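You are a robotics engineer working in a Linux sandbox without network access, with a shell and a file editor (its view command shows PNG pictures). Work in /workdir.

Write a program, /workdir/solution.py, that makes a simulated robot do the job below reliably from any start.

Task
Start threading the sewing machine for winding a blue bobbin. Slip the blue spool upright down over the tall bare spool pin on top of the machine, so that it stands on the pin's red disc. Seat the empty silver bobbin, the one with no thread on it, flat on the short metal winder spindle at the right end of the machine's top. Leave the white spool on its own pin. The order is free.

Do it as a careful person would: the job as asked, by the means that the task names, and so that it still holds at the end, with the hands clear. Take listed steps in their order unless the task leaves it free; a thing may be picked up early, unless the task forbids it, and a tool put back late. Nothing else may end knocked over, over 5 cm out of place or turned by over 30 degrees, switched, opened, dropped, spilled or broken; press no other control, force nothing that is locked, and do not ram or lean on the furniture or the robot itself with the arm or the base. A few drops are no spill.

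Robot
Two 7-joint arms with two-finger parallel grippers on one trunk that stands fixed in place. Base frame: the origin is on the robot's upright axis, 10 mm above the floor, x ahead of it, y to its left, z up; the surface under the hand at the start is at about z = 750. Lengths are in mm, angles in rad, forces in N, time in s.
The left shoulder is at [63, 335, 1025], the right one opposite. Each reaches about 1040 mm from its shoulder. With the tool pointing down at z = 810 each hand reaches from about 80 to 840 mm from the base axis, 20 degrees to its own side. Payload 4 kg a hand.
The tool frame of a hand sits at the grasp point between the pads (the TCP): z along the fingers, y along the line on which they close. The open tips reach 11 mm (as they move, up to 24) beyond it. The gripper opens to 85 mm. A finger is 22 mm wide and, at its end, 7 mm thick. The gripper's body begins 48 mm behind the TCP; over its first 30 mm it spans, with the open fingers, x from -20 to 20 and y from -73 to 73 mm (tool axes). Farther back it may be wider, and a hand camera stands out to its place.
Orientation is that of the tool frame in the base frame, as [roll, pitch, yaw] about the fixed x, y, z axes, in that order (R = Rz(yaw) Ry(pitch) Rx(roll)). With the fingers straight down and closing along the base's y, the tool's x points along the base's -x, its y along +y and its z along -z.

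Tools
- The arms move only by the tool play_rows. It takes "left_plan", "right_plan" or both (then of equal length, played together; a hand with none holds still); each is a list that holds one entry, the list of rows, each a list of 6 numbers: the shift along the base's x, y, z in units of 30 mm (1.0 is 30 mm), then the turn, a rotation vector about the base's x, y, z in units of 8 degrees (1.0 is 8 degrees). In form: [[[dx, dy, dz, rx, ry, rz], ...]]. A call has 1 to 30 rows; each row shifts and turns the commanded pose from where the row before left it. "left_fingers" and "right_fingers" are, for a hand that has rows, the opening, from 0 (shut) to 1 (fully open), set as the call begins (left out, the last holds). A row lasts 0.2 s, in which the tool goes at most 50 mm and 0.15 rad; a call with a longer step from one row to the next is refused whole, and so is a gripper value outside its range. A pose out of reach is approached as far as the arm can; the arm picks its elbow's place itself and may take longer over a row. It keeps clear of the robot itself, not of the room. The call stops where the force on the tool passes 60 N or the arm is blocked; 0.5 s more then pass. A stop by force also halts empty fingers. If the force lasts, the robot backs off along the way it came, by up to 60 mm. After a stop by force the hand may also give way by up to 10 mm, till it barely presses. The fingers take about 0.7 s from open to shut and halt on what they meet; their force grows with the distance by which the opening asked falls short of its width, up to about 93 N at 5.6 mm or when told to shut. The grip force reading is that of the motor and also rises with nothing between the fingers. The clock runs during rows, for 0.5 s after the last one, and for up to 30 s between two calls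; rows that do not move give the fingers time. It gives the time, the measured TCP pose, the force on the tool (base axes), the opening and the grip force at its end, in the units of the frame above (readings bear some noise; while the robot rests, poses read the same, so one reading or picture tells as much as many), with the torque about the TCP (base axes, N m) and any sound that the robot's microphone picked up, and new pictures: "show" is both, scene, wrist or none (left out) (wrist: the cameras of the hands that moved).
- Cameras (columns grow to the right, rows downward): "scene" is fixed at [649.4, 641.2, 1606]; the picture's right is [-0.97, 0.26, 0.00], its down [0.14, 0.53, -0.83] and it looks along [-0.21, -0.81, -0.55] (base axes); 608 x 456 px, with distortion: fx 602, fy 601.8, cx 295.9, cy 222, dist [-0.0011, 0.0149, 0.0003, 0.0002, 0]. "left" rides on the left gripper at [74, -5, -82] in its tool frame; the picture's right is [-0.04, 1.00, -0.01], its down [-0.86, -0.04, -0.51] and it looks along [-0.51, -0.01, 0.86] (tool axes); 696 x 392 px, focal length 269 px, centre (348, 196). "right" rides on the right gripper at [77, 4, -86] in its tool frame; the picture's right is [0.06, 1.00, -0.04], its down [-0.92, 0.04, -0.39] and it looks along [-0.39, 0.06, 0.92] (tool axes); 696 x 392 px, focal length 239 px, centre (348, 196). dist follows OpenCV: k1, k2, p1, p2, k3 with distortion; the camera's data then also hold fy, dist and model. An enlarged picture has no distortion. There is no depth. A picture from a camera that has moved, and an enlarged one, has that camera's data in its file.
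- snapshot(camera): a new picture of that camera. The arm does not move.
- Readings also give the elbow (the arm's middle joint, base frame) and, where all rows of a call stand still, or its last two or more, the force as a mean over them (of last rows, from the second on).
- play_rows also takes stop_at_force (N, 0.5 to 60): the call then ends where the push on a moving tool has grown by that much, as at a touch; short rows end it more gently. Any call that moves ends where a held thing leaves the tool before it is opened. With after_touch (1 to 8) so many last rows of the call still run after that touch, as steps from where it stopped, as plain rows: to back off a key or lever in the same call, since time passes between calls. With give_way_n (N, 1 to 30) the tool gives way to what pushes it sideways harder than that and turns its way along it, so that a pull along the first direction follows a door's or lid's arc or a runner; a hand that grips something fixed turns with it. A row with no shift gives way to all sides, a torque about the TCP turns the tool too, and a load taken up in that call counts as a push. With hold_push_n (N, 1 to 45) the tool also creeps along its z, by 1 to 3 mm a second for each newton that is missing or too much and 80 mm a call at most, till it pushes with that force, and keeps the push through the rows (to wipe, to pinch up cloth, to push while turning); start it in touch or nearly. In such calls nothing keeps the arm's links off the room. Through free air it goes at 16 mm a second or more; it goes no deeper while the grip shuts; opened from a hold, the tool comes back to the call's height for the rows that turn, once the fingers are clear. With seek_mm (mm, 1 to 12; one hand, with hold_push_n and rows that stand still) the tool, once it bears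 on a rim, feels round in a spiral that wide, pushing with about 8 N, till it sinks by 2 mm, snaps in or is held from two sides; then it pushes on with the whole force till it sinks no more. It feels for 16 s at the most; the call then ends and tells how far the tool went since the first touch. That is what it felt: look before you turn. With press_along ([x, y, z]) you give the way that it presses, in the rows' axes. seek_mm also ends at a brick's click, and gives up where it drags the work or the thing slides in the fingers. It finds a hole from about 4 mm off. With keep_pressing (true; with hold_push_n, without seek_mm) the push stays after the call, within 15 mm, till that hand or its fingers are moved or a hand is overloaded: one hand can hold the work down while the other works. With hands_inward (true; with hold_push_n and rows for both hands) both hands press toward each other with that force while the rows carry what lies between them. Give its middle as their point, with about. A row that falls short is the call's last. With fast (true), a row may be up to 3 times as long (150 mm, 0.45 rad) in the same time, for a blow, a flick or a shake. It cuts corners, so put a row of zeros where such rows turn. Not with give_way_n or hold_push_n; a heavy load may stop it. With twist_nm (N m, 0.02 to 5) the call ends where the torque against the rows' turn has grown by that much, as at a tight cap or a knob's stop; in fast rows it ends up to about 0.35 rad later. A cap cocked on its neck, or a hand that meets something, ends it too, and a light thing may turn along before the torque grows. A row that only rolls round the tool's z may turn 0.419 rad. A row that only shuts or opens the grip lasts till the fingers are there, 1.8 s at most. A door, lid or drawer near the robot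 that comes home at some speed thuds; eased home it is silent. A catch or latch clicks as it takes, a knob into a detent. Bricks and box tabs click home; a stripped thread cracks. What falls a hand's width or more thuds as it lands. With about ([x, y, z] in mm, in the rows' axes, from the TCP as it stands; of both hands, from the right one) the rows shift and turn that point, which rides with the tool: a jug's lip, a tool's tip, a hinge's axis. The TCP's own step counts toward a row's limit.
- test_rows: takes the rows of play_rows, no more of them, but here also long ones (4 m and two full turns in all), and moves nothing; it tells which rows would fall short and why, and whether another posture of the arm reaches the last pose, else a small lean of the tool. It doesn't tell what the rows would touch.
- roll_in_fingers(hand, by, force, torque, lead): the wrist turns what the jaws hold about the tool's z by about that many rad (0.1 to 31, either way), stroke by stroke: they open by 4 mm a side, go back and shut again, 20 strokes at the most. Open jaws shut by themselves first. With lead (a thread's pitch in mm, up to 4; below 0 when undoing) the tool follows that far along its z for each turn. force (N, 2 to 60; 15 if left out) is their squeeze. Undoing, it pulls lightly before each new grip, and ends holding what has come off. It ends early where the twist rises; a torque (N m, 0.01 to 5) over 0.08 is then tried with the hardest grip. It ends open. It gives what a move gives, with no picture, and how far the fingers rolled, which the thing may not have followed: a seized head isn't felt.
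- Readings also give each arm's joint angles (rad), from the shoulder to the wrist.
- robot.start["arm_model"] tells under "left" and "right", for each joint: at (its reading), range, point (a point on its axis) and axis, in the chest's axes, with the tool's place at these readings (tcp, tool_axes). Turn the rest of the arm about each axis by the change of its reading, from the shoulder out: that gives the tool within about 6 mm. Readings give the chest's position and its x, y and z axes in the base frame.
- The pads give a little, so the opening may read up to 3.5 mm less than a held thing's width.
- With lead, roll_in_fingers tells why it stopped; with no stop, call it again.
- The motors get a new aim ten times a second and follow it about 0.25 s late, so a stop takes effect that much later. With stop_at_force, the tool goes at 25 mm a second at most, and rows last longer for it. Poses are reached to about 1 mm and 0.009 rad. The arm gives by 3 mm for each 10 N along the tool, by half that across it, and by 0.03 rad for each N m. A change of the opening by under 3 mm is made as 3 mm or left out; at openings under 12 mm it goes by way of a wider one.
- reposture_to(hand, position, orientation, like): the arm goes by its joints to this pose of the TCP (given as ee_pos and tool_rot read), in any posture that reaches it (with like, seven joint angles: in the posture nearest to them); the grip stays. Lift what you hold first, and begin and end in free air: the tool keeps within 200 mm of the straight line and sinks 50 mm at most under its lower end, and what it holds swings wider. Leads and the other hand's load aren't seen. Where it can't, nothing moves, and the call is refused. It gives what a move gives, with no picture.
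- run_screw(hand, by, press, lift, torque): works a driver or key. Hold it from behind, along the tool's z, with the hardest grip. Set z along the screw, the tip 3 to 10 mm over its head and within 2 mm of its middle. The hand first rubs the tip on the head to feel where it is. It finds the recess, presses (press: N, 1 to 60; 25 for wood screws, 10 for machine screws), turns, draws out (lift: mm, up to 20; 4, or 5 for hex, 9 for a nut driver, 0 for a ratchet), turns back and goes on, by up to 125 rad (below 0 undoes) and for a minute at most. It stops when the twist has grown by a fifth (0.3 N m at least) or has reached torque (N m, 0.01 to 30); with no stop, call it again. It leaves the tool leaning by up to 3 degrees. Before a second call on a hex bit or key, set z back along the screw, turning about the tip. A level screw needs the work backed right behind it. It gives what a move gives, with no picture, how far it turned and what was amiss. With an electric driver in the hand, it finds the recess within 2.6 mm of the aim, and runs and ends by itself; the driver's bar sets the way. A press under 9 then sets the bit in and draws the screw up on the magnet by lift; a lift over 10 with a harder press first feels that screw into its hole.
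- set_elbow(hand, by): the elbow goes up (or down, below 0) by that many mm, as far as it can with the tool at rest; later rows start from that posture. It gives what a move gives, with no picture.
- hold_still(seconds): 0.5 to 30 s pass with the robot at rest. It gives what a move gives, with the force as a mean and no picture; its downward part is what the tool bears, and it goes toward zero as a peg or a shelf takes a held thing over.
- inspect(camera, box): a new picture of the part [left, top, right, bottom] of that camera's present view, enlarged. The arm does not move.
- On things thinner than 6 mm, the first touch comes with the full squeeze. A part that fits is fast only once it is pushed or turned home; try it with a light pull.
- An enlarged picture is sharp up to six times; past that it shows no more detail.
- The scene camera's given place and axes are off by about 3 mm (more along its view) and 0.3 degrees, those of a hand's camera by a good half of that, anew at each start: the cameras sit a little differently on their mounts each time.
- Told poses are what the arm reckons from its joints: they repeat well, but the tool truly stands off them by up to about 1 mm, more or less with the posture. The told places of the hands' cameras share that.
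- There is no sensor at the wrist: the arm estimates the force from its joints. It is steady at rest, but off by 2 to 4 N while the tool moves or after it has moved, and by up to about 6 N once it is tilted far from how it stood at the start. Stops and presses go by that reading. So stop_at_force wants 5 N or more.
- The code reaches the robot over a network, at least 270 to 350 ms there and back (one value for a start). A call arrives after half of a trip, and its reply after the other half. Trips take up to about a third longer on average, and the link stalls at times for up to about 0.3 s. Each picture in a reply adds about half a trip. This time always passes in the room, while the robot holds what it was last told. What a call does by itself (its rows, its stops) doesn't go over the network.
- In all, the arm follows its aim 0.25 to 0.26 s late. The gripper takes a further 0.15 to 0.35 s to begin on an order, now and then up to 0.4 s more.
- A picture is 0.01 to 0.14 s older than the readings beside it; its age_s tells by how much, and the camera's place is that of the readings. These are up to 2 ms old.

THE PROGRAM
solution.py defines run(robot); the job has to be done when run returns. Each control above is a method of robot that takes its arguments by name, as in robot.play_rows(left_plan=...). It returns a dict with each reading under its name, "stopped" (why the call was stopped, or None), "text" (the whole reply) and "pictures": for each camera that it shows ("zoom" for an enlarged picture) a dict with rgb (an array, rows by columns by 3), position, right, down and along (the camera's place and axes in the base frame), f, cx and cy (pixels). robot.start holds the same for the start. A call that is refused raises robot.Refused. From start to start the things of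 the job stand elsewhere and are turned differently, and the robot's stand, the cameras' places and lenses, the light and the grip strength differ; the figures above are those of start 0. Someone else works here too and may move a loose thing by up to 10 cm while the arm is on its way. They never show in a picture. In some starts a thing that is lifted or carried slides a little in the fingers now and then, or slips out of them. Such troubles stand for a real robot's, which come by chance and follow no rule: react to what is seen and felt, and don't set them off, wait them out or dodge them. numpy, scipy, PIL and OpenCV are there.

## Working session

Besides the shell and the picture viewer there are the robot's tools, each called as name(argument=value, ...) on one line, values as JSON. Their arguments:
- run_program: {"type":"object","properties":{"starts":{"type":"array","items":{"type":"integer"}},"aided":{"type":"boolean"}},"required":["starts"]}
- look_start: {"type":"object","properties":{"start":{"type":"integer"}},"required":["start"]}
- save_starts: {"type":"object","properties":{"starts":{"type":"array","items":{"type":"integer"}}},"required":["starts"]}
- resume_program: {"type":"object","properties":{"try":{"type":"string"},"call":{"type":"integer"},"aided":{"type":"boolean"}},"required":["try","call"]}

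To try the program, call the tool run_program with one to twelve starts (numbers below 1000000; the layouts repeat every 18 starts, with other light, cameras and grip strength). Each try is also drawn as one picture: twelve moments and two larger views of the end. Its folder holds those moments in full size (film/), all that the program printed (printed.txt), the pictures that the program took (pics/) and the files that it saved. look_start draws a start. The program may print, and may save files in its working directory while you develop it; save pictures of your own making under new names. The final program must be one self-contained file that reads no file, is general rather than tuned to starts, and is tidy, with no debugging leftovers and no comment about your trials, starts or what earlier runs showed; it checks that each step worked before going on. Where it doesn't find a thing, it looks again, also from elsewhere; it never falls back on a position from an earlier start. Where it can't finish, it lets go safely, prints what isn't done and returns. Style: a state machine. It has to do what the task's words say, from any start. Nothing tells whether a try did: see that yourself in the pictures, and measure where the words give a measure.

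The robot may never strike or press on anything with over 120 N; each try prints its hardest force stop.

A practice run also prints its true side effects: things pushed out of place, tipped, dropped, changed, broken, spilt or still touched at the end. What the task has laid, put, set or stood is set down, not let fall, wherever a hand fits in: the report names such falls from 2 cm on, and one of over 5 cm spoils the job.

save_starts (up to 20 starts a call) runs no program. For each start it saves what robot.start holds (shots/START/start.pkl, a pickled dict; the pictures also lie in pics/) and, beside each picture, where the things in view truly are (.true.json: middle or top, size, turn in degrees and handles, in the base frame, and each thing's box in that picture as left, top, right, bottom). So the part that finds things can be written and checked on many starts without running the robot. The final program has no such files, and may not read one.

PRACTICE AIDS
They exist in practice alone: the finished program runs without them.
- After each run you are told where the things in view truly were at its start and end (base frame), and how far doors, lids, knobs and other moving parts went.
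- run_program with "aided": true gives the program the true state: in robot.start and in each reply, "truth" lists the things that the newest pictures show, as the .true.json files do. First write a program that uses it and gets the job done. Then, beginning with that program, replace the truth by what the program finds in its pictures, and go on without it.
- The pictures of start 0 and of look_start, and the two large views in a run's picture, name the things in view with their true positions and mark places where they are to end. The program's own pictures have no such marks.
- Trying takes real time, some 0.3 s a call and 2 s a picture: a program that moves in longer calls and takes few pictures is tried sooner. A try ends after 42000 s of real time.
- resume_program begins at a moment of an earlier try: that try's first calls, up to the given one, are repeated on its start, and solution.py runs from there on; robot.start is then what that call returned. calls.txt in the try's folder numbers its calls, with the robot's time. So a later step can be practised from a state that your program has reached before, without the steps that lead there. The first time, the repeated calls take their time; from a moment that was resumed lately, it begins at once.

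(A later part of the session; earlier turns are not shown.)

```bash
cd /workdir && cat src/a_head.py src/b_vision.py
```

```text
"""Put the blue spool on the sewing machine's spool pin and the empty bobbin on its winder.

The right hand does the work, leaning so that its camera looks straight down the bore of the
part it holds. Parts and seats are all found as circles in that one camera, so that most of
the camera's mounting error cancels between them. Lengths are in mm, angles in degrees.
"""
from dataclasses import dataclass
from enum import Enum, auto

import cv2
import numpy as np
from scipy.optimize import least_squares
from scipy.spatial.transform import Rotation

UP = np.array([0.0, 0.0, 1.0])
LEVEL = np.eye(3)


# ---------------------------------------------------------------- shapes

@dataclass(frozen=True)
class Face:
    """A flat round face, as the camera sees it."""
    circles: tuple      # radii of the concentric edges by which it is recognised
    gauge: float        # radius of the edge that is measured
    outward: int        # +1: brighter outside that edge, -1: darker, 0: either
    skirt: float = 0.0  # height of the like-coloured side wall under that edge


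RED_DISC = Face((15.0,), 15.0, +1, 1.0)
BLACK_DISC = Face((9.4,), 9.4, +1, 3.0)
SPOOL_TOP = Face((3.55, 10.5, 11.55), 10.5, -1)
BOBBIN_TOP = Face((3.0, 10.1), 3.07, 0)
BOBBIN_RIM = Face((10.1,), 10.1, 0)


@dataclass(frozen=True)
class Part:
    """A part with a bore, the pin it goes on, and how it is held."""
    name: str
    top: Face           # its upper face while loose or held
    seated_top: Face    # its upper face with the pin through it
    radius: float
    height: float
    bore: float         # radius
    pin_height: float
    leans: tuple        # the tool's angles from the vertical, best first
    ahead: float        # its axis lies this far ahead of the tool point
    below: float        # its foot lies this far under the tool point
    azimuths: tuple     # tool headings at the seat, against the machine, that spare its neighbours


SPOOL = Part("blue spool", SPOOL_TOP, SPOOL_TOP, 13.0, 48.0, 3.55, 54.5,
             leans=(40, 44, 48), ahead=5.0, below=42.0, azimuths=(58, 52, 46))
BOBBIN = Part("empty bobbin", BOBBIN_TOP, BOBBIN_RIM, 10.2, 11.7, 3.05, 13.5,
              leans=(38, 42), ahead=7.5, below=26.0, azimuths=(75, 68, 60))

# The machine's own axes start at the red disc: x to its back, y to its left, z up.
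MACHINE_HEIGHT = 292.0
WINDER_PLACE = np.array([-34.0, -66.0, 0.0])
MACHINE_BOXES = np.array([((-97, -135, -300), (60, 262, 0)),     # body, dials and handwheel
                          ((-120, -120, -300), (85, 262, -270)),  # the mat it stands on
                          ((-198, 12, -300), (18, 435, -205)),    # extension table
                          ((-14, 32, 0), (14, 60, 56)),           # white spool
                          ((-3, -3, 0), (3, 3, 56)),              # bare pin
                          ((-41, -45, 0), (-27, -31, 15))], float)  # winder switch
BARE_TOP = np.array([-8.0, -44.0, 0.0])                   # a plain white patch of the top
ROUGH_TABLE_HEIGHT = 750.0

# The hand and wrist as balls (x, y, z, radius) in the tool's axes.
HAND_BALLS = np.array([(0, -24, 10, 14), (0, 24, 10, 14), (0, -42, -40, 24), (0, 42, -40, 24),
                       (0, 0, -95, 48), (78, 0, -88, 36), (-50, 0, -100, 32), (62, 0, -165, 44),
                       (0, 0, -170, 48), (0, 0, -240, 52), (0, 0, -310, 65)], float)
FULL_OPENING = 85.0


# ---------------------------------------------------------------- geometry

def unit(vector):
    return vector / np.linalg.norm(vector, axis=-1, keepdims=True)


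def heading(azimuth):
    return np.array([np.cos(np.radians(azimuth)), np.sin(np.radians(azimuth)), 0.0])


def turn(axis, angle):
    return Rotation.from_rotvec(np.asarray(axis) * np.radians(angle)).as_matrix()


def level_gap(a, b):
    return float(np.linalg.norm((a - b)[:2]))


def spokes(axes, count):
    """Unit vectors all round, in the plane of the first two of these axes."""
    angle = np.arange(count) * 2 * np.pi / count
    return np.outer(np.cos(angle), axes[:, 0]) + np.outer(np.sin(angle), axes[:, 1])


def grid(centre, half, step, axes=LEVEL):
    """Points that cover a square about the centre, rows along the second axis."""
    ticks = np.arange(-int(half / step), int(half / step) + 1) * step
    return centre + ticks[None, :, None] * axes[:, 0] + ticks[:, None, None] * axes[:, 1]


# ---------------------------------------------------------------- pictures

class View:
    """A picture with its camera."""

    def __init__(self, picture, shift=0.0):
        self.rgb = np.asarray(picture["rgb"], np.float32)
        self.eye = np.asarray(picture["position"], float) + shift
        self.axes = np.column_stack([picture["right"], picture["down"], picture["along"]])
        self.focal = float(picture["f"])
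        self.middle = np.array([picture["cx"], picture["cy"]], float)
        self.size = np.array(self.rgb.shape[1::-1])

    def project(self, points):
        local = (points - self.eye) @ self.axes
        return self.middle + self.focal * local[..., :2] / np.maximum(local[..., 2:], 1.0)

    def shows(self, points, margin=2):
        pixel = self.project(points)
        return np.all((pixel >= margin) & (pixel <= self.size - margin), axis=-1)

    def colours(self, points):
        """The colours at a two-dimensional array of points."""
        pixel = (self.project(points) - 0.5).astype(np.float32)
        return cv2.remap(self.rgb, pixel[..., 0], pixel[..., 1], cv2.INTER_LINEAR,
                         borderMode=cv2.BORDER_REPLICATE)

    def pixel_size(self, point):
        return float((point - self.eye) @ self.axes[:, 2]) / self.focal

    def cast(self, points, origin, normal=UP):
        """Where the lines of sight through these points meet a plane."""
        rays = points - self.eye
        return self.eye + rays * np.asarray((origin - self.eye) @ normal / (rays @ normal))[..., None]


@dataclass
class Sighting:
    """A circle in one picture: its centre and radius hold for the plane that was assumed."""
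    view: View
    centre: np.ndarray
    radius: float

    def centre_for(self, radius):
        return self.view.eye + (self.centre - self.view.eye) * radius / self.radius

    def radius_at(self, centre):
        eye = self.view.eye
        return self.radius * np.linalg.norm(centre - eye) / np.linalg.norm(self.centre - eye)


def edge_field(colours):
    """Edge directions as doubled angles, of length near 1 wherever an edge stands above the grain."""
    tone = cv2.GaussianBlur(np.sqrt(colours + 4), (0, 0), 0.7)
    gx, gy = cv2.Sobel(tone, cv2.CV_32F, 1, 0), cv2.Sobel(tone, cv2.CV_32F, 0, 1)
    power = (gx * gx + gy * gy).sum(2)
    weight = 1 / (power + 6 * np.percentile(power, 35) + 0.5)
    return (gx * gx - gy * gy).sum(2) * weight, 2 * (gx * gy).sum(2) * weight


def circle_evidence(field, radius):
    """For each place, the share of a circle about it (radius in pixels) that lies on fitting edges."""
    reach = int(radius) + 3
    y, x = np.mgrid[-reach:reach + 1, -reach:reach + 1]
    band = np.exp(-0.5 * ((np.hypot(x, y) - radius) / 0.6) ** 2)
    band /= band.sum()
    angle = 2 * np.arctan2(y, x)
    return sum(cv2.filter2D(part, -1, (band * wave(angle)).astype(np.float32),
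                            borderType=cv2.BORDER_CONSTANT)
               for part, wave in zip(field, (np.cos, np.sin)))


def match_face(view, face, near, reach, axes=LEVEL):
    """The best place for the face within reach of a point: evidence, centre and apparent scale."""
    step = max(max(face.circles) / 45, 0.8 * view.pixel_size(near))
    points = grid(near, reach + 1.2 * max(face.circles), step, axes)
    shown = view.shows(points)
    field = [part * shown for part in edge_field(view.colours(points))]
    allowed = np.abs((points - near) @ axes).max(2) <= reach
    best = (-1.0, near, 1.0)
    for scale in np.arange(0.88, 1.125, step / max(face.circles)):
        shares = [circle_evidence(field, scale * radius / step) for radius in face.circles]
        evidence = allowed * (np.mean(shares, 0) + np.min(shares, 0)) / 2
        index = np.unravel_index(evidence.argmax(), evidence.shape)
        if evidence[index] > best[0]:
            best = (float(evidence[index]), points[index], scale)
    return best


def trace_circle(view, face, centre, radius, axes=LEVEL):
    """Fit the face's gauge edge closely. Gives the sighting and the share of the edge that fits."""
    out = spokes(axes, 120)
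    design = np.column_stack([out @ axes[:, :2], np.ones(len(out))])
    foot = view.cast(centre - face.skirt * axes[:, 2] + radius * out, centre, axes[:, 2])
    skirt = np.maximum(((foot - centre) * out).sum(1) - radius, 0)
    grain = max(0.07, 0.7 * view.pixel_size(centre))
    for reach in (0.8 + skirt.max(), 0.6, 0.4):
        offsets = np.arange(-reach - 0.3, reach + 0.3, 0.02)
        points = centre + out[:, None] * (radius + skirt[:, None] + offsets)[..., None]
        tone = cv2.GaussianBlur(view.colours(points)[..., :2].mean(2), (0, 0), grain / 0.02, sigmaY=0.7)
        slope = np.gradient(tone, axis=1)
        slope = slope * face.outward if face.outward else np.abs(slope)
        edge = offsets[np.where(np.abs(offsets) <= reach, slope, -np.inf).argmax(1)]
        fit = least_squares(lambda p: design @ p - edge, np.zeros(3), loss="cauchy", f_scale=grain)
        centre, radius = centre + axes[:, :2] @ fit.x[:2], radius + fit.x[2]
    return Sighting(view, centre, radius), float(np.mean(np.abs(fit.fun) < 2.5 * grain))


def blueness(colours):
    return (colours[..., 2] - colours[..., :2].max(-1)) / (colours[..., 2] + 12)


def sight_face(view, face, near, reach, axes=LEVEL, least=0.4):
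    """The face as a sighting, if it shows within reach of a point."""
    evidence, centre, scale = match_face(view, face, near, reach, axes)
    if evidence < least:
        return None
    sighting, share = trace_circle(view, face, centre, scale * face.gauge, axes)
    trace("sight", face.gauge, round(evidence, 2), round(share, 2), sighting.centre, round(sighting.radius, 2))
    if face is SPOOL_TOP:
        ring = sighting.centre + 1.05 * sighting.radius * spokes(axes, 36)
        if np.median(blueness(view.colours(ring[None]))) < 0.05:
            return None
    return sighting if share >= 0.4 else None


def ray_misses(sightings, point, mount=np.zeros(3)):
    """How far the point lies off each line of sight, with the camera shifted along its own axes."""
    return np.concatenate([np.cross(unit(s.centre - s.view.eye), point - s.view.eye - s.view.axes @ mount)
                           for s in sightings])


def triangulate(sightings):
    """The point where the lines of sight meet, and by how much they miss it."""
    fit = least_squares(lambda point: ray_misses(sightings, point), sightings[-1].centre)
    return fit.x, float(np.abs(fit.fun).max())


def blobs(mask, points, least):
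    """The mask's connected patches of at least that many pixels, each as its mask and its points."""
    count, labels, stats, _ = cv2.connectedComponentsWithStats(mask.astype(np.uint8))
    return [(labels == k, points[labels == k]) for k in range(1, count) if stats[k, cv2.CC_STAT_AREA] >= least]


def morph(image, operation, width):
    return cv2.morphologyEx(image, operation, cv2.getStructuringElement(cv2.MORPH_ELLIPSE, (width, width)))


def spot_discs(view, height):
    """Rough places of the red and the black disc: a pair of dark spots on a bright ground."""
    points = grid(np.array([view.eye[0] + 150, view.eye[1], height]), 380, 1.0)
    colours = view.colours(points)
    ground = morph(colours.astype(np.uint8), cv2.MORPH_CLOSE, 45).astype(np.float32)
    shade = (colours + 1) / (ground + 1)
    shown = view.shows(points)
    bright = ground[..., 1] > np.percentile(colours[shown][:, 1], 50)
    redness = shade[..., 0] / shade[..., 1]
    found = []
    for mask, face in (((redness > 1.5) & (shade[..., 1] < 0.6), RED_DISC),
                       ((redness < 1.4) & (shade[..., 1] < 0.45), BLACK_DISC)):
        mask = morph((mask & shown & bright).astype(np.uint8), cv2.MORPH_OPEN, 3)
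        mask = morph(morph(mask, cv2.MORPH_CLOSE, 9), cv2.MORPH_OPEN, 11)
        area = np.pi * face.gauge ** 2
        found.append([patch.mean(0) for _, patch in blobs(mask, points, 0.5 * area)
                      if np.linalg.norm(patch - patch.mean(0), axis=1).max() < 1.9 * face.gauge])
    pairs = [(abs(level_gap(red, black) - np.linalg.norm(WINDER_PLACE)), red, black)
             for red in found[0] for black in found[1]]
    return [(red, black) for miss, red, black in sorted(pairs, key=lambda pair: pair[0]) if miss < 12]


def pitch_evidence(view, part, top, axes, scale, pitches):
    """How well the held part's rims and bore fit the picture, for each pitch about the jaws' line.

    The lower rim shows only outside the upper one, the bore's lower end only inside its upper end.
    """
    step, half = 0.12, part.radius + 0.6 * part.height
    points = grid(top, half, step, axes)
    field = [piece * view.shows(points) for piece in edge_field(view.colours(points))]
    flat = spokes(LEVEL, 90)[:, :2]
    double = 2 * np.arctan2(flat[:, 1], flat[:, 0])
    between_jaws = np.abs(flat[:, 1]) < 0.7

    def support(circle, shown):
        on_plane = (view.cast(circle, top, axes[:, 2]) - top) @ axes[:, :2]
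        band = on_plane + np.array([-0.15, 0, 0.15])[:, None, None] * flat
        pixel = (band / step + int(half / step)).astype(np.float32)
        cos, sin = (cv2.remap(piece, pixel[..., 0], pixel[..., 1], cv2.INTER_LINEAR) for piece in field)
        return (((cos * np.cos(double) + sin * np.sin(double)).max(0) - 0.5) * shown).sum()

    rim, bore, height = scale * part.radius, scale * part.bore, scale * part.height
    scores = []
    for pitch in pitches:
        own = turn(axes[:, 1], pitch) @ axes
        out, foot = spokes(own, len(flat)), top - height * own[:, 2]

        def spread(circle):
            return np.linalg.norm(view.cast(circle, top, own[:, 2]) - top, axis=1)

        low_rim, low_bore = foot + rim * out, foot + bore * out
        scores.append(support(top + scale * max(part.top.circles) * out, between_jaws)
                      + support(low_rim, between_jaws & (spread(low_rim) > rim + 0.3))
                      + support(low_bore, spread(low_bore) < bore - 0.25))
    return np.array(scores)


def straight_edges(view, centre):
    """Points about the centre, and how strongly a long edge (of a mat, a cloth, a lead) runs by each."""
    points = grid(centre, 55, 0.7)
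    shown = view.shows(points) & (np.linalg.norm(points - centre, axis=2) > 15)
    cos, sin = (cv2.GaussianBlur(piece * shown, (0, 0), 9) for piece in edge_field(view.colours(points)))
    return points, np.hypot(cos, sin)
```

```bash
cd /workdir && cat src/c_arm.py
```

```text
# ---------------------------------------------------------------- the arm

class Trouble(Exception):
    """A step did not work as meant."""


@dataclass(frozen=True)
class Pose:
    position: np.ndarray
    axes: np.ndarray

    def place(self, local):
        return self.position + np.asarray(local, float) @ self.axes.T

    def local(self, points):
        return (points - self.position) @ self.axes

    def shifted(self, shift):
        return Pose(self.position + shift, self.axes)

    def raised_to(self, height):
        return self.shifted(max(0.0, height - self.position[2]) * UP)

    def step_to(self, goal):
        """The shift and the rotation vector that lead to the goal."""
        return goal.position - self.position, Rotation.from_matrix(goal.axes @ self.axes.T).as_rotvec()

    def toward(self, goal, share):
        shift, spin = self.step_to(goal)
        return Pose(self.position + share * shift, Rotation.from_rotvec(share * spin).as_matrix() @ self.axes)


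def tool_axes(azimuth, lean):
    """The fingers lean out of the vertical toward the azimuth and close level; the camera is on top."""
    return turn(UP, azimuth) @ turn([0, 1, 0], -lean) @ np.diag([1.0, -1.0, -1.0])


def lean_of(axes):
    return float(np.degrees(np.arctan2(axes[2, 0], -axes[2, 2])))


class Arm:
    """One arm with its gripper and camera."""

    def __init__(self, robot, side):
        self.robot, self.side = robot, side
        self.reading = robot.start
        self.aim = self.pose
        self.mount = np.zeros(3)
        self.lens, self.lens_pose = View(robot.start["pictures"][side]), self.pose
        model = robot.start["arm_model"][side]
        shoulder, elbow, wrist = np.array(model["point"])[[1, 3, 5]]
        self.shoulder = robot.start["chest position"] + shoulder @ np.array(robot.start["chest axes"])
        self.length = np.linalg.norm(elbow - shoulder) + np.linalg.norm(wrist - elbow)
        self.hand_length = np.linalg.norm(model["tcp"] - wrist)

    @property
    def pose(self):
        return Pose(np.array(self.reading[f"{self.side}_ee_pos"], float),
                    Rotation.from_euler("xyz", self.reading[f"{self.side}_tool_rot"]).as_matrix())

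    @property
    def opening(self):
        return self.reading[f"{self.side}_opening"]

    def spare_reach(self, pose):
        return self.length - np.linalg.norm(pose.place([0, 0, -self.hand_length]) - self.shoulder)

    @staticmethod
    def row(start, goal):
        shift, spin = start.step_to(goal)
        return np.r_[shift / 30, np.degrees(spin) / 8]

    def can_follow(self, poses):
        rows = [self.row(a, b).tolist() for a, b in zip([self.aim] + poses, poses)]
        reply = self.robot.test_rows(**{f"{self.side}_plan": [rows]})
        trace("test", reply["text"][:200])
        return "short by" not in reply["text"]

    def play(self, rows, opening=None, **options):
        if opening is not None:
            options[f"{self.side}_fingers"] = float(np.clip(opening / FULL_OPENING, 0, 1))
        plan = {f"{self.side}_plan": [np.asarray(rows, float).tolist()]}
        self.reading = self.robot.play_rows(**plan, **options)
        if self.reading["stopped"]:
            self.aim = self.pose
        else:
            total = np.sum(rows, 0)
            self.aim = Pose(self.aim.position + 30 * total[:3],
                            Rotation.from_rotvec(np.radians(8 * total[3:])).as_matrix() @ self.aim.axes)
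        trace_move(self, options)
        return self.reading["stopped"]

    def move(self, goal, step=28.0, opening=None, rest=0):
        """Go straight to a pose, easing in and out, and stand still for some rows."""
        shift, spin = self.aim.step_to(goal)
        if np.linalg.norm(shift) < 0.1 and np.linalg.norm(spin) < 0.001 and opening is None and not rest:
            return
        count = int(np.ceil(max(np.linalg.norm(shift) / step, np.linalg.norm(spin) / 0.085, 2)))
        time = np.linspace(0, 1, count + 1)
        rows = np.outer(np.r_[np.diff(3 * time ** 2 - 2 * time ** 3), np.zeros(rest)], self.row(self.aim, goal))
        for first in range(0, len(rows), 30):
            if self.play(rows[first:first + 30], opening):
                raise Trouble(self.reading["stopped"])
        if np.linalg.norm(self.pose.position - goal.position) > 4:
            self.play(np.zeros((5, 6)))
            if np.linalg.norm(self.pose.position - goal.position) > 4:
                raise Trouble("the arm fell short of its aim")

    def turn_camera_up(self, goal):
        """Swing to a pose in free air, in the posture with the elbow up and the wrist untwisted."""
        self.reading = self.robot.reposture_to(
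            hand=self.side, position=goal.position.tolist(), like=[0.5, 0.3, 0.0, 1.3, 0.0, 0.9, 0.0],
            orientation=Rotation.from_matrix(goal.axes).as_euler("xyz").tolist())
        self.aim = self.pose
        if self.reading["stopped"]:
            raise Trouble(self.reading["stopped"])
        self.move(goal, rest=2)

    def feel_down(self, height, step, force=6.0):
        """Sink to a height, or till the tool touches something. Tells whether it touched."""
        start = self.aim
        drop = start.position[2] - height
        count = int(np.ceil(drop / step))
        for first in range(0, count, 30):
            rows = [[0, 0, -drop / count / 30, 0, 0, 0]] * min(30, count - first)
            if self.play(rows, stop_at_force=force):
                if "row's line" in self.reading["stopped"]:
                    self.aim = start.shifted((self.pose.position[2] - start.position[2]) * UP)
                return True
        return False

    def seek_down(self, width):
        """Bear down lightly and feel about for the hole."""
        self.play(np.zeros((5, 6)), hold_push_n=6, seek_mm=width, press_along=[0, 0, -1])
        self.aim = self.pose

    def grip(self, opening):
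        self.play(np.zeros((1, 6)), opening)
        self.play(np.zeros((1, 6)))

    def view(self, picture):
        trace_view(picture)
        return View(picture, View(picture).axes @ self.mount)

    def look(self):
        return self.view(self.robot.snapshot(camera=self.side)["pictures"][self.side])

    def zoom(self, point, half):
        """An enlarged view of so many mm about a point; None if the camera does not cover it."""
        twin = self.lens_pose.place(self.pose.local(point))
        if not self.lens.shows(twin, margin=4):
            return None
        pixel, spread = self.lens.project(twin), half / self.lens.pixel_size(twin)
        box = np.clip([pixel - spread, pixel + spread], 0, self.lens.size).round().astype(int)
        return self.view(self.robot.inspect(camera=self.side, box=box.ravel().tolist())["pictures"]["zoom"])

    def sight(self, face, near, reach, least=0.4):
        view = self.zoom(near, reach + 1.4 * max(face.circles))
        return view and sight_face(view, face, near, reach, least=least)

    def viewpoint(self, point, axes, height, back=0.0):
        """The pose at a height above a point with the camera right over it, or drawn back from there."""
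        eye = axes @ self.lens_pose.local(self.lens.eye)
        forward = np.cross(UP, axes[:, 1])
        return Pose(point + height * UP - eye * [1, 1, 0] - back * forward, axes)


class Machine:
    """Where the sewing machine stands, told by its two seats."""

    def __init__(self, red, black):
        self.seats = {SPOOL: red, BOBBIN: black}
        seen = black - red
        self.azimuth = float(np.degrees(np.angle(complex(*seen[:2]) / complex(*WINDER_PLACE[:2]))))
        self.frame = Pose(red, turn(UP, self.azimuth))
        self.table = red[2] - MACHINE_HEIGHT
        self.clear_height = red[2] + 106

    def spot(self, x, y, above_table):
        return self.frame.place([x, y, above_table - MACHINE_HEIGHT])

    def axes(self, azimuth, lean):
        return tool_axes(self.azimuth + azimuth, lean)

    def room(self, pose, floor=-np.inf):
        """For each ball of the hand, its distance from those parts of the machine that top the floor."""
        boxes = MACHINE_BOXES[MACHINE_BOXES[:, 1, 2] + self.frame.position[2] > floor]
        centres = self.frame.local(pose.place(HAND_BALLS[:, :3]))[:, None]
        gaps = np.linalg.norm(centres - np.clip(centres, boxes[:, 0], boxes[:, 1]), axis=2)
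        return gaps.min(1, initial=1000.0) - HAND_BALLS[:, 3]

    def way(self, start, goal):
        """Up, across and down: low over the table where that keeps off the machine, else above it."""
        level = max(start.position[2], goal.position[2], self.table + 125)
        high_start, high_goal = start.raised_to(level), goal.raised_to(level)
        if min(self.room(high_start.toward(high_goal, share)).min() for share in np.linspace(0, 1, 25)) < 12:
            level = max(level, self.clear_height)
        return [start.raised_to(level), goal.raised_to(level), goal]
```

```bash
cd /workdir && cat src/d_job.py; cat build.sh; cat dev/trace.py
```

```text
# ---------------------------------------------------------------- the job

class State(Enum):
    PARK = auto()
    SURVEY = auto()
    CHOOSE = auto()
    FIND = auto()
    APPROACH = auto()
    GRASP = auto()
    CARRY = auto()
    ALIGN = auto()
    SEAT = auto()
    RELEASE = auto()
    VERIFY = auto()
    SET_BACK = auto()
    RECOVER = auto()
    ABANDON = auto()
    WITHDRAW = auto()
    DONE = auto()


class Job:
    """The state machine. Each state is a method that gives the next state or raises Trouble."""

    MAX_SETBACKS = 9

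    def __init__(self, robot):
        self.robot = robot
        self.arm, self.idle_arm = Arm(robot, "right"), Arm(robot, "left")
        self.machine = None
        self.lean, self.azimuth = {}, {}    # how the tool stands at each part's seat
        self.seated, self.abandoned = set(), set()
        self.setbacks = {None: 0, SPOOL: 0, BOBBIN: 0}
        self.scale = {SPOOL: 1.0, BOBBIN: 1.0}
        self.part = None                    # the part in work
        self.top = None                     # the middle of its upper face, as last seen loose
        self.grasp_pose = None              # where the hand takes it
        self.landings = []                  # poses at which the fingers touched down too early
        self.held = None                    # its upper face in the tool's axes

    def run(self):
        state = State.PARK
        while state is not State.DONE:
            trace("STATE", state.name, self.part and self.part.name)
            try:
                state = getattr(self, state.name.lower())()
            except (Trouble, self.robot.Refused) as trouble:
                print(f"{state.name.lower()}: {trouble}")
                trace("TROUBLE", trouble)
                state = self.after_trouble(state)
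        for part in (SPOOL, BOBBIN):
            print(f"The {part.name} is seated." if part in self.seated else f"NOT DONE: the {part.name} is not seated.")

    def after_trouble(self, state):
        if state is State.WITHDRAW:
            return State.DONE
        if state is State.ABANDON:
            return State.WITHDRAW
        self.setbacks[self.part] += 1
        if self.part is None:
            return State.SURVEY if self.setbacks[None] < 3 else State.WITHDRAW
        return State.RECOVER if self.setbacks[self.part] <= self.MAX_SETBACKS else State.ABANDON

    # ------------------------------------------------------------ helpers

    @property
    def seat_place(self):
        return self.machine.seats[self.part]

    @property
    def width(self):
        return 2 * self.part.radius * self.scale[self.part]

    @property
    def height(self):
        return self.part.height * self.scale[self.part]

    def holding(self):
        return self.held is not None and -4.5 < self.arm.opening - self.width < 3

    def route(self, goal, then=()):
        """A way to the goal that the arm can follow, also on through some further poses; or None."""
        machine, start = self.machine, self.arm.aim
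        hub = Pose(machine.spot(-280, -170, 170), machine.axes(85, lean_of(goal.axes)))
        for way in (machine.way(start, goal), machine.way(start, hub) + machine.way(hub, goal)):
            if self.arm.can_follow(way + list(then)):
                return way
        return None

    def follow(self, way, opening=None):
        if way is None:
            raise Trouble("the arm cannot get there")
        for pose in way[:-1]:
            self.arm.move(pose)
        self.arm.move(way[-1], step=20, opening=opening, rest=2 if opening is None else 5)

    def travel(self, goal, opening=None):
        self.follow(self.route(goal), opening)

    def upright_at(self, foot, azimuth):
        """The pose at which the held part stands upright with its foot at a point."""
        axes = turn(UP, azimuth) @ self.held.axes.T
        return Pose(foot + self.height * UP - axes @ self.held.position, axes)

    # ------------------------------------------------------------ the machine

    def park(self):
        """Take the left hand out to its own side."""
        pose = self.idle_arm.pose
        aside = self.idle_arm.shoulder + [250, 90, 0]
        self.idle_arm.move(Pose(np.r_[aside[:2], min(pose.position[2], aside[2] + 200)], pose.axes))
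        return State.SURVEY

    def survey(self):
        """Look about for the machine's two seats, and measure them closely."""
        top = ROUGH_TABLE_HEIGHT + MACHINE_HEIGHT
        for x, y, azimuth in ((540, -50, 30), (520, 70, 35), (560, -170, 15), (440, -80, 30), (620, -40, 30)):
            outlook = Pose(np.array([x, y, top + 180]), tool_axes(azimuth, 47))
            self.arm.turn_camera_up(outlook)
            for red, black in spot_discs(self.arm.look(), top)[:2]:
                if self.measure_seats(Machine(red, black)):
                    return State.CHOOSE
        raise Trouble("the spool pin and the winder were not found")

    def choose_stances(self, machine):
        """For each seat, the best lean and heading of the tool that leave the arm some reach to spare."""
        for part, seat in machine.seats.items():
            over = np.r_[seat[:2], machine.clear_height]
            stances = [(lean, azimuth) for lean in part.leans for azimuth in part.azimuths]
            spare = [self.arm.spare_reach(Pose(over, machine.axes(azimuth, lean))) for lean, azimuth in stances]
            self.lean[part], self.azimuth[part] = stances[int(np.argmax(np.minimum(spare, 10)))]
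            trace("stance", self.lean[part], self.azimuth[part], np.round(spare))

    def measure_seats(self, rough):
        """Sight both discs with the hand turned several ways; that also tells how the camera is mounted."""
        self.choose_stances(rough)
        red, black = rough.seats[SPOOL], rough.seats[BOBBIN]
        middle, view = (red + black) / 2, self.arm.viewpoint
        tour = [(view(middle, rough.axes(-5, 42), 130, back=110), (SPOOL, BOBBIN)),
                (view(middle, rough.axes(85, 40), 125, back=130), (SPOOL, BOBBIN))]
        if not self.arm.can_follow([pose for pose, _ in tour]):
            return False
        discs, seats = {SPOOL: RED_DISC, BOBBIN: BLACK_DISC}, dict(rough.seats)
        sightings = {SPOOL: [], BOBBIN: []}

        def sight_from(pose, parts):
            self.arm.move(pose, rest=3)
            for part in parts:
                seen = self.arm.sight(discs[part], seats[part], 22 if len(sightings[part]) < 2 else 6, least=0.55)
                if not seen:
                    return False
                sightings[part].append(seen)
                seats[part] = triangulate(sightings[part])[0] if len(sightings[part]) > 1 else seen.centre
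            return True

        if not all(sight_from(*stop) for stop in tour):
            return False
        machine = Machine(seats[SPOOL], seats[BOBBIN])
        self.choose_stances(machine)
        for part in (SPOOL, BOBBIN):
            if not sight_from(view(seats[part], machine.axes(self.azimuth[part], self.lean[part]), 90), (part,)):
                return False
        fit = least_squares(lambda p: np.r_[ray_misses(sightings[SPOOL], p[:3], p[6:]),
                                            ray_misses(sightings[BOBBIN], p[3:6], p[6:]), 0.12 * p[6:]],
                            np.r_[seats[SPOOL], seats[BOBBIN], 0, 0, 0])
        trace("seats", fit.x, np.abs(fit.fun[:-3]).max())
        if np.abs(fit.fun[:-3]).max() > 1.5 or abs(fit.x[2] - fit.x[5]) > 10:
            return False
        self.machine = Machine(fit.x[:3], fit.x[3:6])
        self.arm.mount = self.arm.mount + fit.x[6:]
        return True

    # ------------------------------------------------------------ picking up

    def choose(self):
        waiting = [part for part in (SPOOL, BOBBIN) if part not in self.seated | self.abandoned]
        if not waiting:
            return State.WITHDRAW
        self.part, self.top, self.landings = waiting[0], None, []
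        return State.FIND

    def outlooks(self):
        """Poses to search from, each with the places that are looked at closely from there."""
        spot, axes, rise = self.machine.spot, self.machine.axes, self.height

        def over_table(x, y, azimuth, xs, ys):
            return (self.arm.viewpoint(spot(x, y, 0), axes(azimuth, 29), 340),
                    [spot(a, b, rise) for a in xs for b in ys])

        near, across = (-410, -300, -190), (20, -90, -200, -310)
        yield over_table(-300, -190, 90, near, across)
        yield over_table(-330, -130, 40, near + (-80,), across + (-420,))
        yield (self.arm.viewpoint(spot(-45, -30, MACHINE_HEIGHT), axes(50, 38), 125, back=30),
               [spot(-25, y, MACHINE_HEIGHT + rise) for y in (-50, 60, 170)])
        yield over_table(-200, -340, 70, (-430, -320, -210, -100, 10), (-190, -300, -410, -520))
        yield over_table(-300, 80, 80, (-430, -320, -210, -130), (20, 130, 240, 350))

    def find(self):
        """Search for the part, first where it was last seen."""
        likely = self.machine.spot(-280, -120, 0) if self.top is None else self.top
        for pose, places in self.outlooks():
            way = self.route(pose)
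            if way is None:
                continue
            self.follow(way, FULL_OPENING)
            for place in sorted(places, key=lambda place: level_gap(place, likely)):
                seen = self.arm.sight(self.part.top, place, 58, least=0.3)
                seen = seen and self.arm.sight(self.part.top, seen.centre, 10, least=0.45)
                if seen:
                    self.top = seen.centre
                    return State.APPROACH
        self.setbacks[self.part] += 3
        raise Trouble(f"the {self.part.name} was not found")

    def grasp_at(self, azimuth):
        foot = self.top - self.height * UP
        return Pose(foot + self.part.below * UP - self.part.ahead * heading(azimuth),
                    tool_axes(azimuth, self.lean[self.part]))

    def headings(self, edges=None):
        """Headings for the grasp, best first: clear of the machine, of edges, and of failed landings."""
        usual = self.machine.azimuth + (100 if self.top[2] < self.seat_place[2] else self.azimuth[self.part])
        ranked = []
        for azimuth in usual + np.arange(-110, 81, 10):
            pose = self.grasp_at(azimuth)
            room = self.machine.room(pose, floor=self.top[2] - self.height + 8)
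            cost = abs(azimuth - usual) + 5 * max(0, 30 - room[2:].min()) + 20 * max(0, 5 - room[:2].min())
            cost += sum(300 for old in self.landings if abs(old.axes[:, 1] @ pose.axes[:, 1]) > 0.9)
            if edges:
                ahead, aside = np.moveaxis((edges[0] - self.top) @ turn(UP, azimuth)[:, :2], 2, 0)
                under_fingers = (np.abs(ahead - 2) < 12) & (np.abs(np.abs(aside) - self.width / 2 - 9) < 6)
                cost += 2000 * np.maximum(edges[1][under_fingers] - 0.2, 0).mean()
            if room[2:].min() > 6:
                ranked.append((cost, azimuth))
        trace("headings", [(round(c), round(a)) for c, a in sorted(ranked)[:6]])
        return [azimuth for _, azimuth in sorted(ranked)]

    def approach(self):
        """Fix the part's place from a slanting and a straight view, and hover over it."""
        arm, part = self.arm, self.part
        slants = (arm.viewpoint(self.top, tool_axes(azimuth, self.lean[part]), 135 - self.height, back=100)
                  for azimuth in self.headings())
        ways = (self.route(pose) for pose in slants if self.machine.room(pose).min() > 12)
        self.follow(next(filter(None, ways), None))
        slanting = arm.sight(part.top, self.top, 22)
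        if not slanting:
            raise Trouble(f"the {part.name} is no longer where it was seen")
        self.top = slanting.centre
        around = arm.zoom(self.top, 65) if part is BOBBIN else None
        for azimuth in self.headings(around and straight_edges(around, self.top - self.height / 2 * UP)):
            pose = self.grasp_at(azimuth)
            way = self.route(pose.raised_to(self.top[2] + 50), then=[pose.shifted(-12 * UP)])
            if way:
                break
        else:
            raise Trouble(f"the {part.name} cannot be reached")
        self.follow(way, self.width + (9 if part is BOBBIN else 14))
        straight = arm.sight(part.top, self.top, 14)
        top, miss = triangulate([slanting, straight]) if straight else (None, np.inf)
        trace("top", top, miss, straight and slanting.radius_at(top) / part.top.gauge, self.machine.table)
        if miss > 1.5 or abs(slanting.radius_at(top) / part.top.gauge - 1) > 0.12:
            raise Trouble(f"the {part.name} has moved")
        self.top = top
        self.scale[part] = float(np.clip(slanting.radius_at(top) / part.top.gauge, 0.94, 1.06))
        self.grasp_pose = self.grasp_at(azimuth)
        arm.move(self.grasp_pose.raised_to(top[2] + 36), step=10)
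        return State.GRASP

    def lower_fingers(self):
        """Bring the open fingers down beside the part; for the low bobbin, to just over the table."""
        arm, level = self.arm, self.grasp_pose.position[2]
        if self.part is SPOOL:
            if arm.feel_down(level, step=4, force=8) and arm.pose.position[2] > level + 6:
                self.landings.append(arm.pose)
                raise Trouble("the fingers met something on their way down")
            return
        touched = arm.feel_down(level + 6, step=2.5) or arm.feel_down(level - 9, step=0.8)
        reached = arm.pose.position[2]
        trace("touch", touched, reached - level)
        confirmed = reached < level + 7 and any(abs(old.position[2] - reached) < 1.2 for old in self.landings)
        if not touched or (reached > level + 3 and not confirmed):
            self.landings.append(arm.pose)
            raise Trouble("the fingers did not come down on the table")
        arm.move(arm.aim.shifted(1.2 * UP))

    def grasp(self):
        arm, part = self.arm, self.part
        self.check_unmoved()
        self.lower_fingers()
        self.check_unmoved()
        arm.grip(self.width - 7)
        pose = arm.pose
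        jaws = unit(pose.axes[:, 1] * [-1, -1, 0])
        self.held = Pose(pose.local(self.top) * [1, 0, 1],
                         pose.axes.T @ np.column_stack([np.cross(jaws, UP), jaws, UP]))
        if not self.holding():
            raise Trouble(f"the fingers did not close on the {part.name}")
        return State.CARRY

    def check_unmoved(self):
        seen = self.arm.sight(self.part.top, self.top, 8)
        if not seen or level_gap(seen.centre, self.top) > 3:
            raise Trouble(f"the {self.part.name} has moved")

    # ------------------------------------------------------------ putting on

    def carry(self):
        """Lift the part and bring it over the machine's white top, where it shows clearly."""
        aim = self.arm.aim
        self.arm.move(aim.raised_to(min(aim.position[2] + 65, self.machine.clear_height)), step=10)
        foot = self.machine.frame.place(BARE_TOP) + max(42, self.part.pin_height + 9) * UP
        goal = self.upright_at(foot, self.machine.azimuth + self.azimuth[self.part])
        self.travel(goal.raised_to(self.machine.clear_height))
        self.arm.move(goal, step=12, rest=2)
        return State.ALIGN

    def measure_held(self):
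        """See how the part sits in the fingers now. Tells whether it could be made out."""
        part, pose = self.part, self.arm.pose
        near, axes = pose.place(self.held.position), pose.axes @ self.held.axes
        view = self.arm.zoom(near, part.radius + 13)
        tries = (sight_face(view, part.top, near, 11, turn(axes[:, 1], pitch) @ axes, least=0.5)
                 for pitch in (0, 14, -14, 22, -22, 30, -30, 38, -38))
        seen = next(filter(None, tries), None)
        if not seen:
            return False
        top = seen.centre_for(part.top.gauge * self.scale[part])
        pitches = np.arange(-45, 45.1, 0.5)
        evidence = pitch_evidence(view, part, top, axes, self.scale[part], pitches) - 0.2 * np.abs(pitches)
        pitch = pitches[evidence.argmax()]
        trace("held", "slide", (top - near) @ axes, "pitch", pitch, evidence.max(), "centre", top - self.height / 2 * (turn(axes[:, 1], pitch) @ axes)[:, 2])
        self.held = Pose(pose.local(top), pose.axes.T @ turn(axes[:, 1], pitch) @ axes)
        return True

    def align(self):
        """Stand the part upright, with the lower end of its bore just over the pin."""
        if not self.holding():
            raise Trouble(f"the {self.part.name} has left the fingers")
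        if self.measure_held():
            azimuth = self.machine.azimuth + self.azimuth[self.part]
            home = self.upright_at(self.seat_place, azimuth)
            entry = home.shifted((self.part.pin_height + 7) * UP)
            way = [entry.raised_to(self.seat_place[2] + 65), entry]
            if 22 < lean_of(home.axes) < 62 and self.arm.can_follow(way + [home]):
                for pose in way:
                    self.arm.move(pose, step=8, rest=2)
                return State.SEAT
        print(f"The {self.part.name} sits badly in the fingers and is taken anew.")
        self.setbacks[self.part] += 1
        return State.SET_BACK

    def foot_gap(self):
        return self.arm.pose.place(self.held.position)[2] - self.height - self.seat_place[2]

    def seat(self):
        """Slide the part down its pin; where it bears on the pin's end, feel for the bore."""
        arm, part = self.arm, self.part
        home = arm.pose.position[2] - self.foot_gap()
        for gap, step in ((part.pin_height - 6, 0.8), (6, 3.0), (-6, 0.8)):
            if arm.feel_down(home + gap, step):
                break
        trace("gap", self.foot_gap())
        if self.holding() and self.foot_gap() > 3:
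            arm.seek_down(4)
            trace("gap after seek", self.foot_gap())
        if not self.holding():
            raise Trouble(f"the {part.name} has left the fingers")
        top = self.seat_place + self.height * UP
        seen = self.foot_gap() < 7 and arm.sight(part.seated_top, top, 5, least=0.3)
        trace("before release", seen and seen.centre_for(part.seated_top.gauge * self.scale[part]) - top)
        if not seen or level_gap(seen.centre, top) > 3.5:
            raise Trouble(f"the {part.name} did not go onto its pin")
        return State.RELEASE

    def let_go(self):
        self.arm.grip(self.width + 6)
        self.held = None
        self.arm.move(self.arm.aim.shifted(50 * UP), step=7)

    def release(self):
        self.let_go()
        return State.VERIFY

    def sits_home(self, part):
        """Whether the part's upper face is on its pin's line and its own height above the seat."""
        top = self.machine.seats[part] + part.height * self.scale[part] * UP
        axes = self.machine.axes(self.azimuth[part], self.lean[part])
        sightings = []
        for back in (0, 110, 70):
            self.travel(self.arm.viewpoint(self.machine.seats[part], axes, 98, back), 60)
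            sightings += filter(None, [self.arm.sight(part.seated_top, top, 3)])
            if len(sightings) > 1:
                centre, miss = triangulate([sightings[0], sightings[-1]])
                trace("verify", centre - top, miss)
                if miss < 1 and level_gap(centre, top) < 2.5 and abs(centre[2] - top[2]) < 2.5:
                    return True
        return False

    def verify(self):
        self.top = self.seat_place + self.height * UP
        if not self.sits_home(self.part):
            raise Trouble(f"the {self.part.name} does not sit on its seat")
        self.seated.add(self.part)
        return State.CHOOSE

    # ------------------------------------------------------------ setbacks and the end

    def set_back(self):
        """Stand the part on the table again, to take it with a fresh grip."""
        jaws = self.grasp_pose.axes[:, 1]
        foot = self.top - self.height * UP
        pose = self.upright_at(foot, np.degrees(np.arctan2(jaws[0], -jaws[1])))
        self.travel(pose.shifted(20 * UP))
        self.arm.feel_down(pose.position[2] - 8, step=1)
        self.let_go()
        return State.FIND

    def recover(self):
        """Draw the hand straight up, then go on with the part in it, or search for the part."""
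        self.arm.play(np.zeros((3, 6)))
        if self.holding():
            return State.CARRY
        if self.held is not None:
            self.held = None
            self.arm.grip(self.width + 10)
        return State.FIND

    def abandon(self):
        self.abandoned.add(self.part)
        if self.holding():
            self.set_back()
        return State.CHOOSE

    def withdraw(self):
        """Take the hand clear of everything."""
        if self.machine:
            self.travel(Pose(self.machine.spot(-260, -170, MACHINE_HEIGHT + 110), self.machine.axes(60, 40)))
        return State.DONE


def run(robot):
    Job(robot).run()
#!/bin/bash
# build.sh dev [extra.py] | final
cd /workdir
if [ "$1" = final ]; then cat src/*.py | grep -vE '^\s*trace(_move|_view)?\(' > solution.py; else cat src/*.py dev/trace.py $2 > solution.py; fi
python3 -c "import ast;ast.parse(open('solution.py').read())" && wc -l solution.py


np.set_printoptions(precision=2, suppress=True, linewidth=250)
_LOG = []
def trace(*a):
    if not _LOG: _LOG.append(open("log.txt", "w"))
    print(*[round(float(x), 2) if isinstance(x, (float, np.floating)) else x for x in a], file=_LOG[0], flush=True)
_N = [0]
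def trace_view(picture):
    _N[0] += 1; trace("  pic", _N[0])
def trace_move(arm, options):
    r, s = arm.reading, arm.side
    things = [(t["name"][-6:], t["centre"], t["tilt"]) for t in r.get("truth", []) if t["name"] in ("thread spool", "empty bobbin")]
    extra = [l for l in r["text"].split("\n") if not l.startswith(("left_", "right_", "chest", "clock", "right joints", "truth"))]
    trace("  t", r["clock"], s[0], arm.pose.position, "err", arm.pose.position - arm.aim.position, "F", r[s + "_force"], "open", arm.opening, r[s + "_finger_force"], "q", np.array(r[s + "_joint angles"]), options or "", things or "", extra or "")
```

```bash
cd /workdir && cut -c1-170 runs/006_start3/log.txt | grep -v "^  t " | head -150
```

```text
STATE PARK None
STATE SURVEY None
  pic 1
stance 40 58 [12. 21. 28. 30. 41. 48. 49. 60. 68.]
stance 38 75 [16. 32. 48. 30. 48. 66.]
test right hand would fall short: row 2 (row 2: joint 4 at its end (1 is at the shoulder); short by 4.0 mm and 0.035 rad; no clear posture reaches the last pose from here
  pic 2
stance 40 58 [12. 22. 29. 31. 41. 49. 49. 60. 69.]
stance 38 75 [16. 33. 49. 31. 49. 67.]
test right hand would fall short: row 2 (row 2: joint 4 at its end (1 is at the shoulder); short by 5.0 mm and 0.035 rad; no clear posture reaches the last pose from here
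  pic 3
stance 40 58 [12. 21. 28. 31. 41. 48. 49. 60. 68.]
stance 38 75 [17. 33. 49. 32. 50. 67.]
test every row is in reach
  pic 4
sight 15.0 0.89 1.0 [ 763.11   44.34 1042.  ] 15.45
  pic 5
sight 9.4 0.96 1.0 [ 724.2   -22.52 1042.  ] 9.75
  pic 6
sight 15.0 0.89 1.0 [ 754.95   54.74 1042.  ] 15.37
  pic 7
sight 9.4 0.98 1.0 [ 714.96  -10.84 1042.  ] 9.77
stance 40 58 [14. 23. 29. 33. 43. 50. 51. 62. 70.]
stance 38 75 [15. 31. 47. 30. 48. 65.]
  pic 8
sight 15.0 0.98 0.93 [ 755.41   47.06 1059.65] 14.32
  pic 9
sight 9.4 0.98 1.0 [ 716.35  -15.92 1061.68] 9.06
seats [ 753.85   43.73 1052.17  715.77  -19.72 1054.28    1.21    3.62   -0.45] 0.23
STATE CHOOSE None
STATE FIND blue spool
test every row is in reach
  pic 10
sight 10.5 0.98 1.0 [495.01 -21.8  808.17] 10.52
  pic 11
  pic 12
  pic 13
  pic 14
  pic 15
  pic 16
sight 10.5 0.42 0.98 [340.63 -99.32 808.17] 9.06
  pic 17
sight 10.5 0.41 0.93 [568.79  68.36 808.17] 9.46
  pic 18
  pic 19
  pic 20
  pic 21
test every row is in reach
  pic 22
sight 10.5 0.98 1.0 [495.97 -22.49 808.17] 10.51
  pic 23
  pic 24
  pic 25
  pic 26
  pic 27
  pic 28
sight 10.5 0.48 1.0 [339.25 -94.05 808.17] 8.93
  pic 29
sight 10.5 0.4 0.84 [621.46  71.95 808.17] 9.21
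  pic 30
  pic 31
  pic 32
sight 10.5 0.35 1.0 [646.23 -46.5  808.17] 10.76
  pic 33
  pic 34
  pic 35
  pic 36
sight 10.5 0.37 0.76 [623.17  71.97 808.17] 11.06
  pic 37
  pic 38
  pic 39
  pic 40
  pic 41
test every row is in reach
  pic 42
sight 10.5 0.59 0.68 [ 710.93  -17.29 1100.17] 10.75
  pic 43
sight 10.5 0.62 1.0 [ 756.83   89.57 1100.17] 11.73
  pic 44
sight 10.5 0.34 0.78 [ 698.19  195.3  1100.17] 9.04
test every row is in reach
  pic 45
  pic 46
  pic 47
sight 10.5 0.41 1.0 [ 347.89 -111.87  808.17] 9.49
  pic 48
  pic 49
  pic 50
  pic 51
  pic 52
  pic 53
  pic 54
  pic 55
sight 10.5 0.32 1.0 [ 720.28 -108.78  808.17] 8.67
  pic 56
  pic 57
  pic 58
  pic 59
  pic 60
  pic 61
  pic 62
  pic 63
  pic 64
test every row is in reach
  pic 65
  pic 66
  pic 67
  pic 68
sight 10.5 0.33 1.0 [631.25  92.45 808.17] 9.82
  pic 69
  pic 70
  pic 71
  pic 72
  pic 73
  pic 74
  pic 75
  pic 76
  pic 77
  pic 78
  pic 79
  pic 80
TROUBLE the blue spool was not found
STATE RECOVER blue spool
STATE FIND blue spool
test every row is in reach
  pic 81
sight 10.5 0.98 1.0 [495.07 -21.49 808.17] 10.52
  pic 82
  pic 83
  pic 84
  pic 85
  pic 86
  pic 87
sight 10.5 0.4 1.0 [340.63 -98.8  808.17] 8.89
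  pic 88
sight 10.5 0.4 0.93 [568.48  68.97 808.17] 9.67
  pic 89
  pic 90
  pic 91
  pic 92
test every row is in reach
  pic 93
sight 10.5 0.98 1.0 [495.96 -22.36 808.17] 10.52
  pic 94
  pic 95
  pic 96
  pic 97
  pic 98
  pic 99
sight 10.5 0.43 1.0 [339.28 -94.01 808.17] 8.9
```

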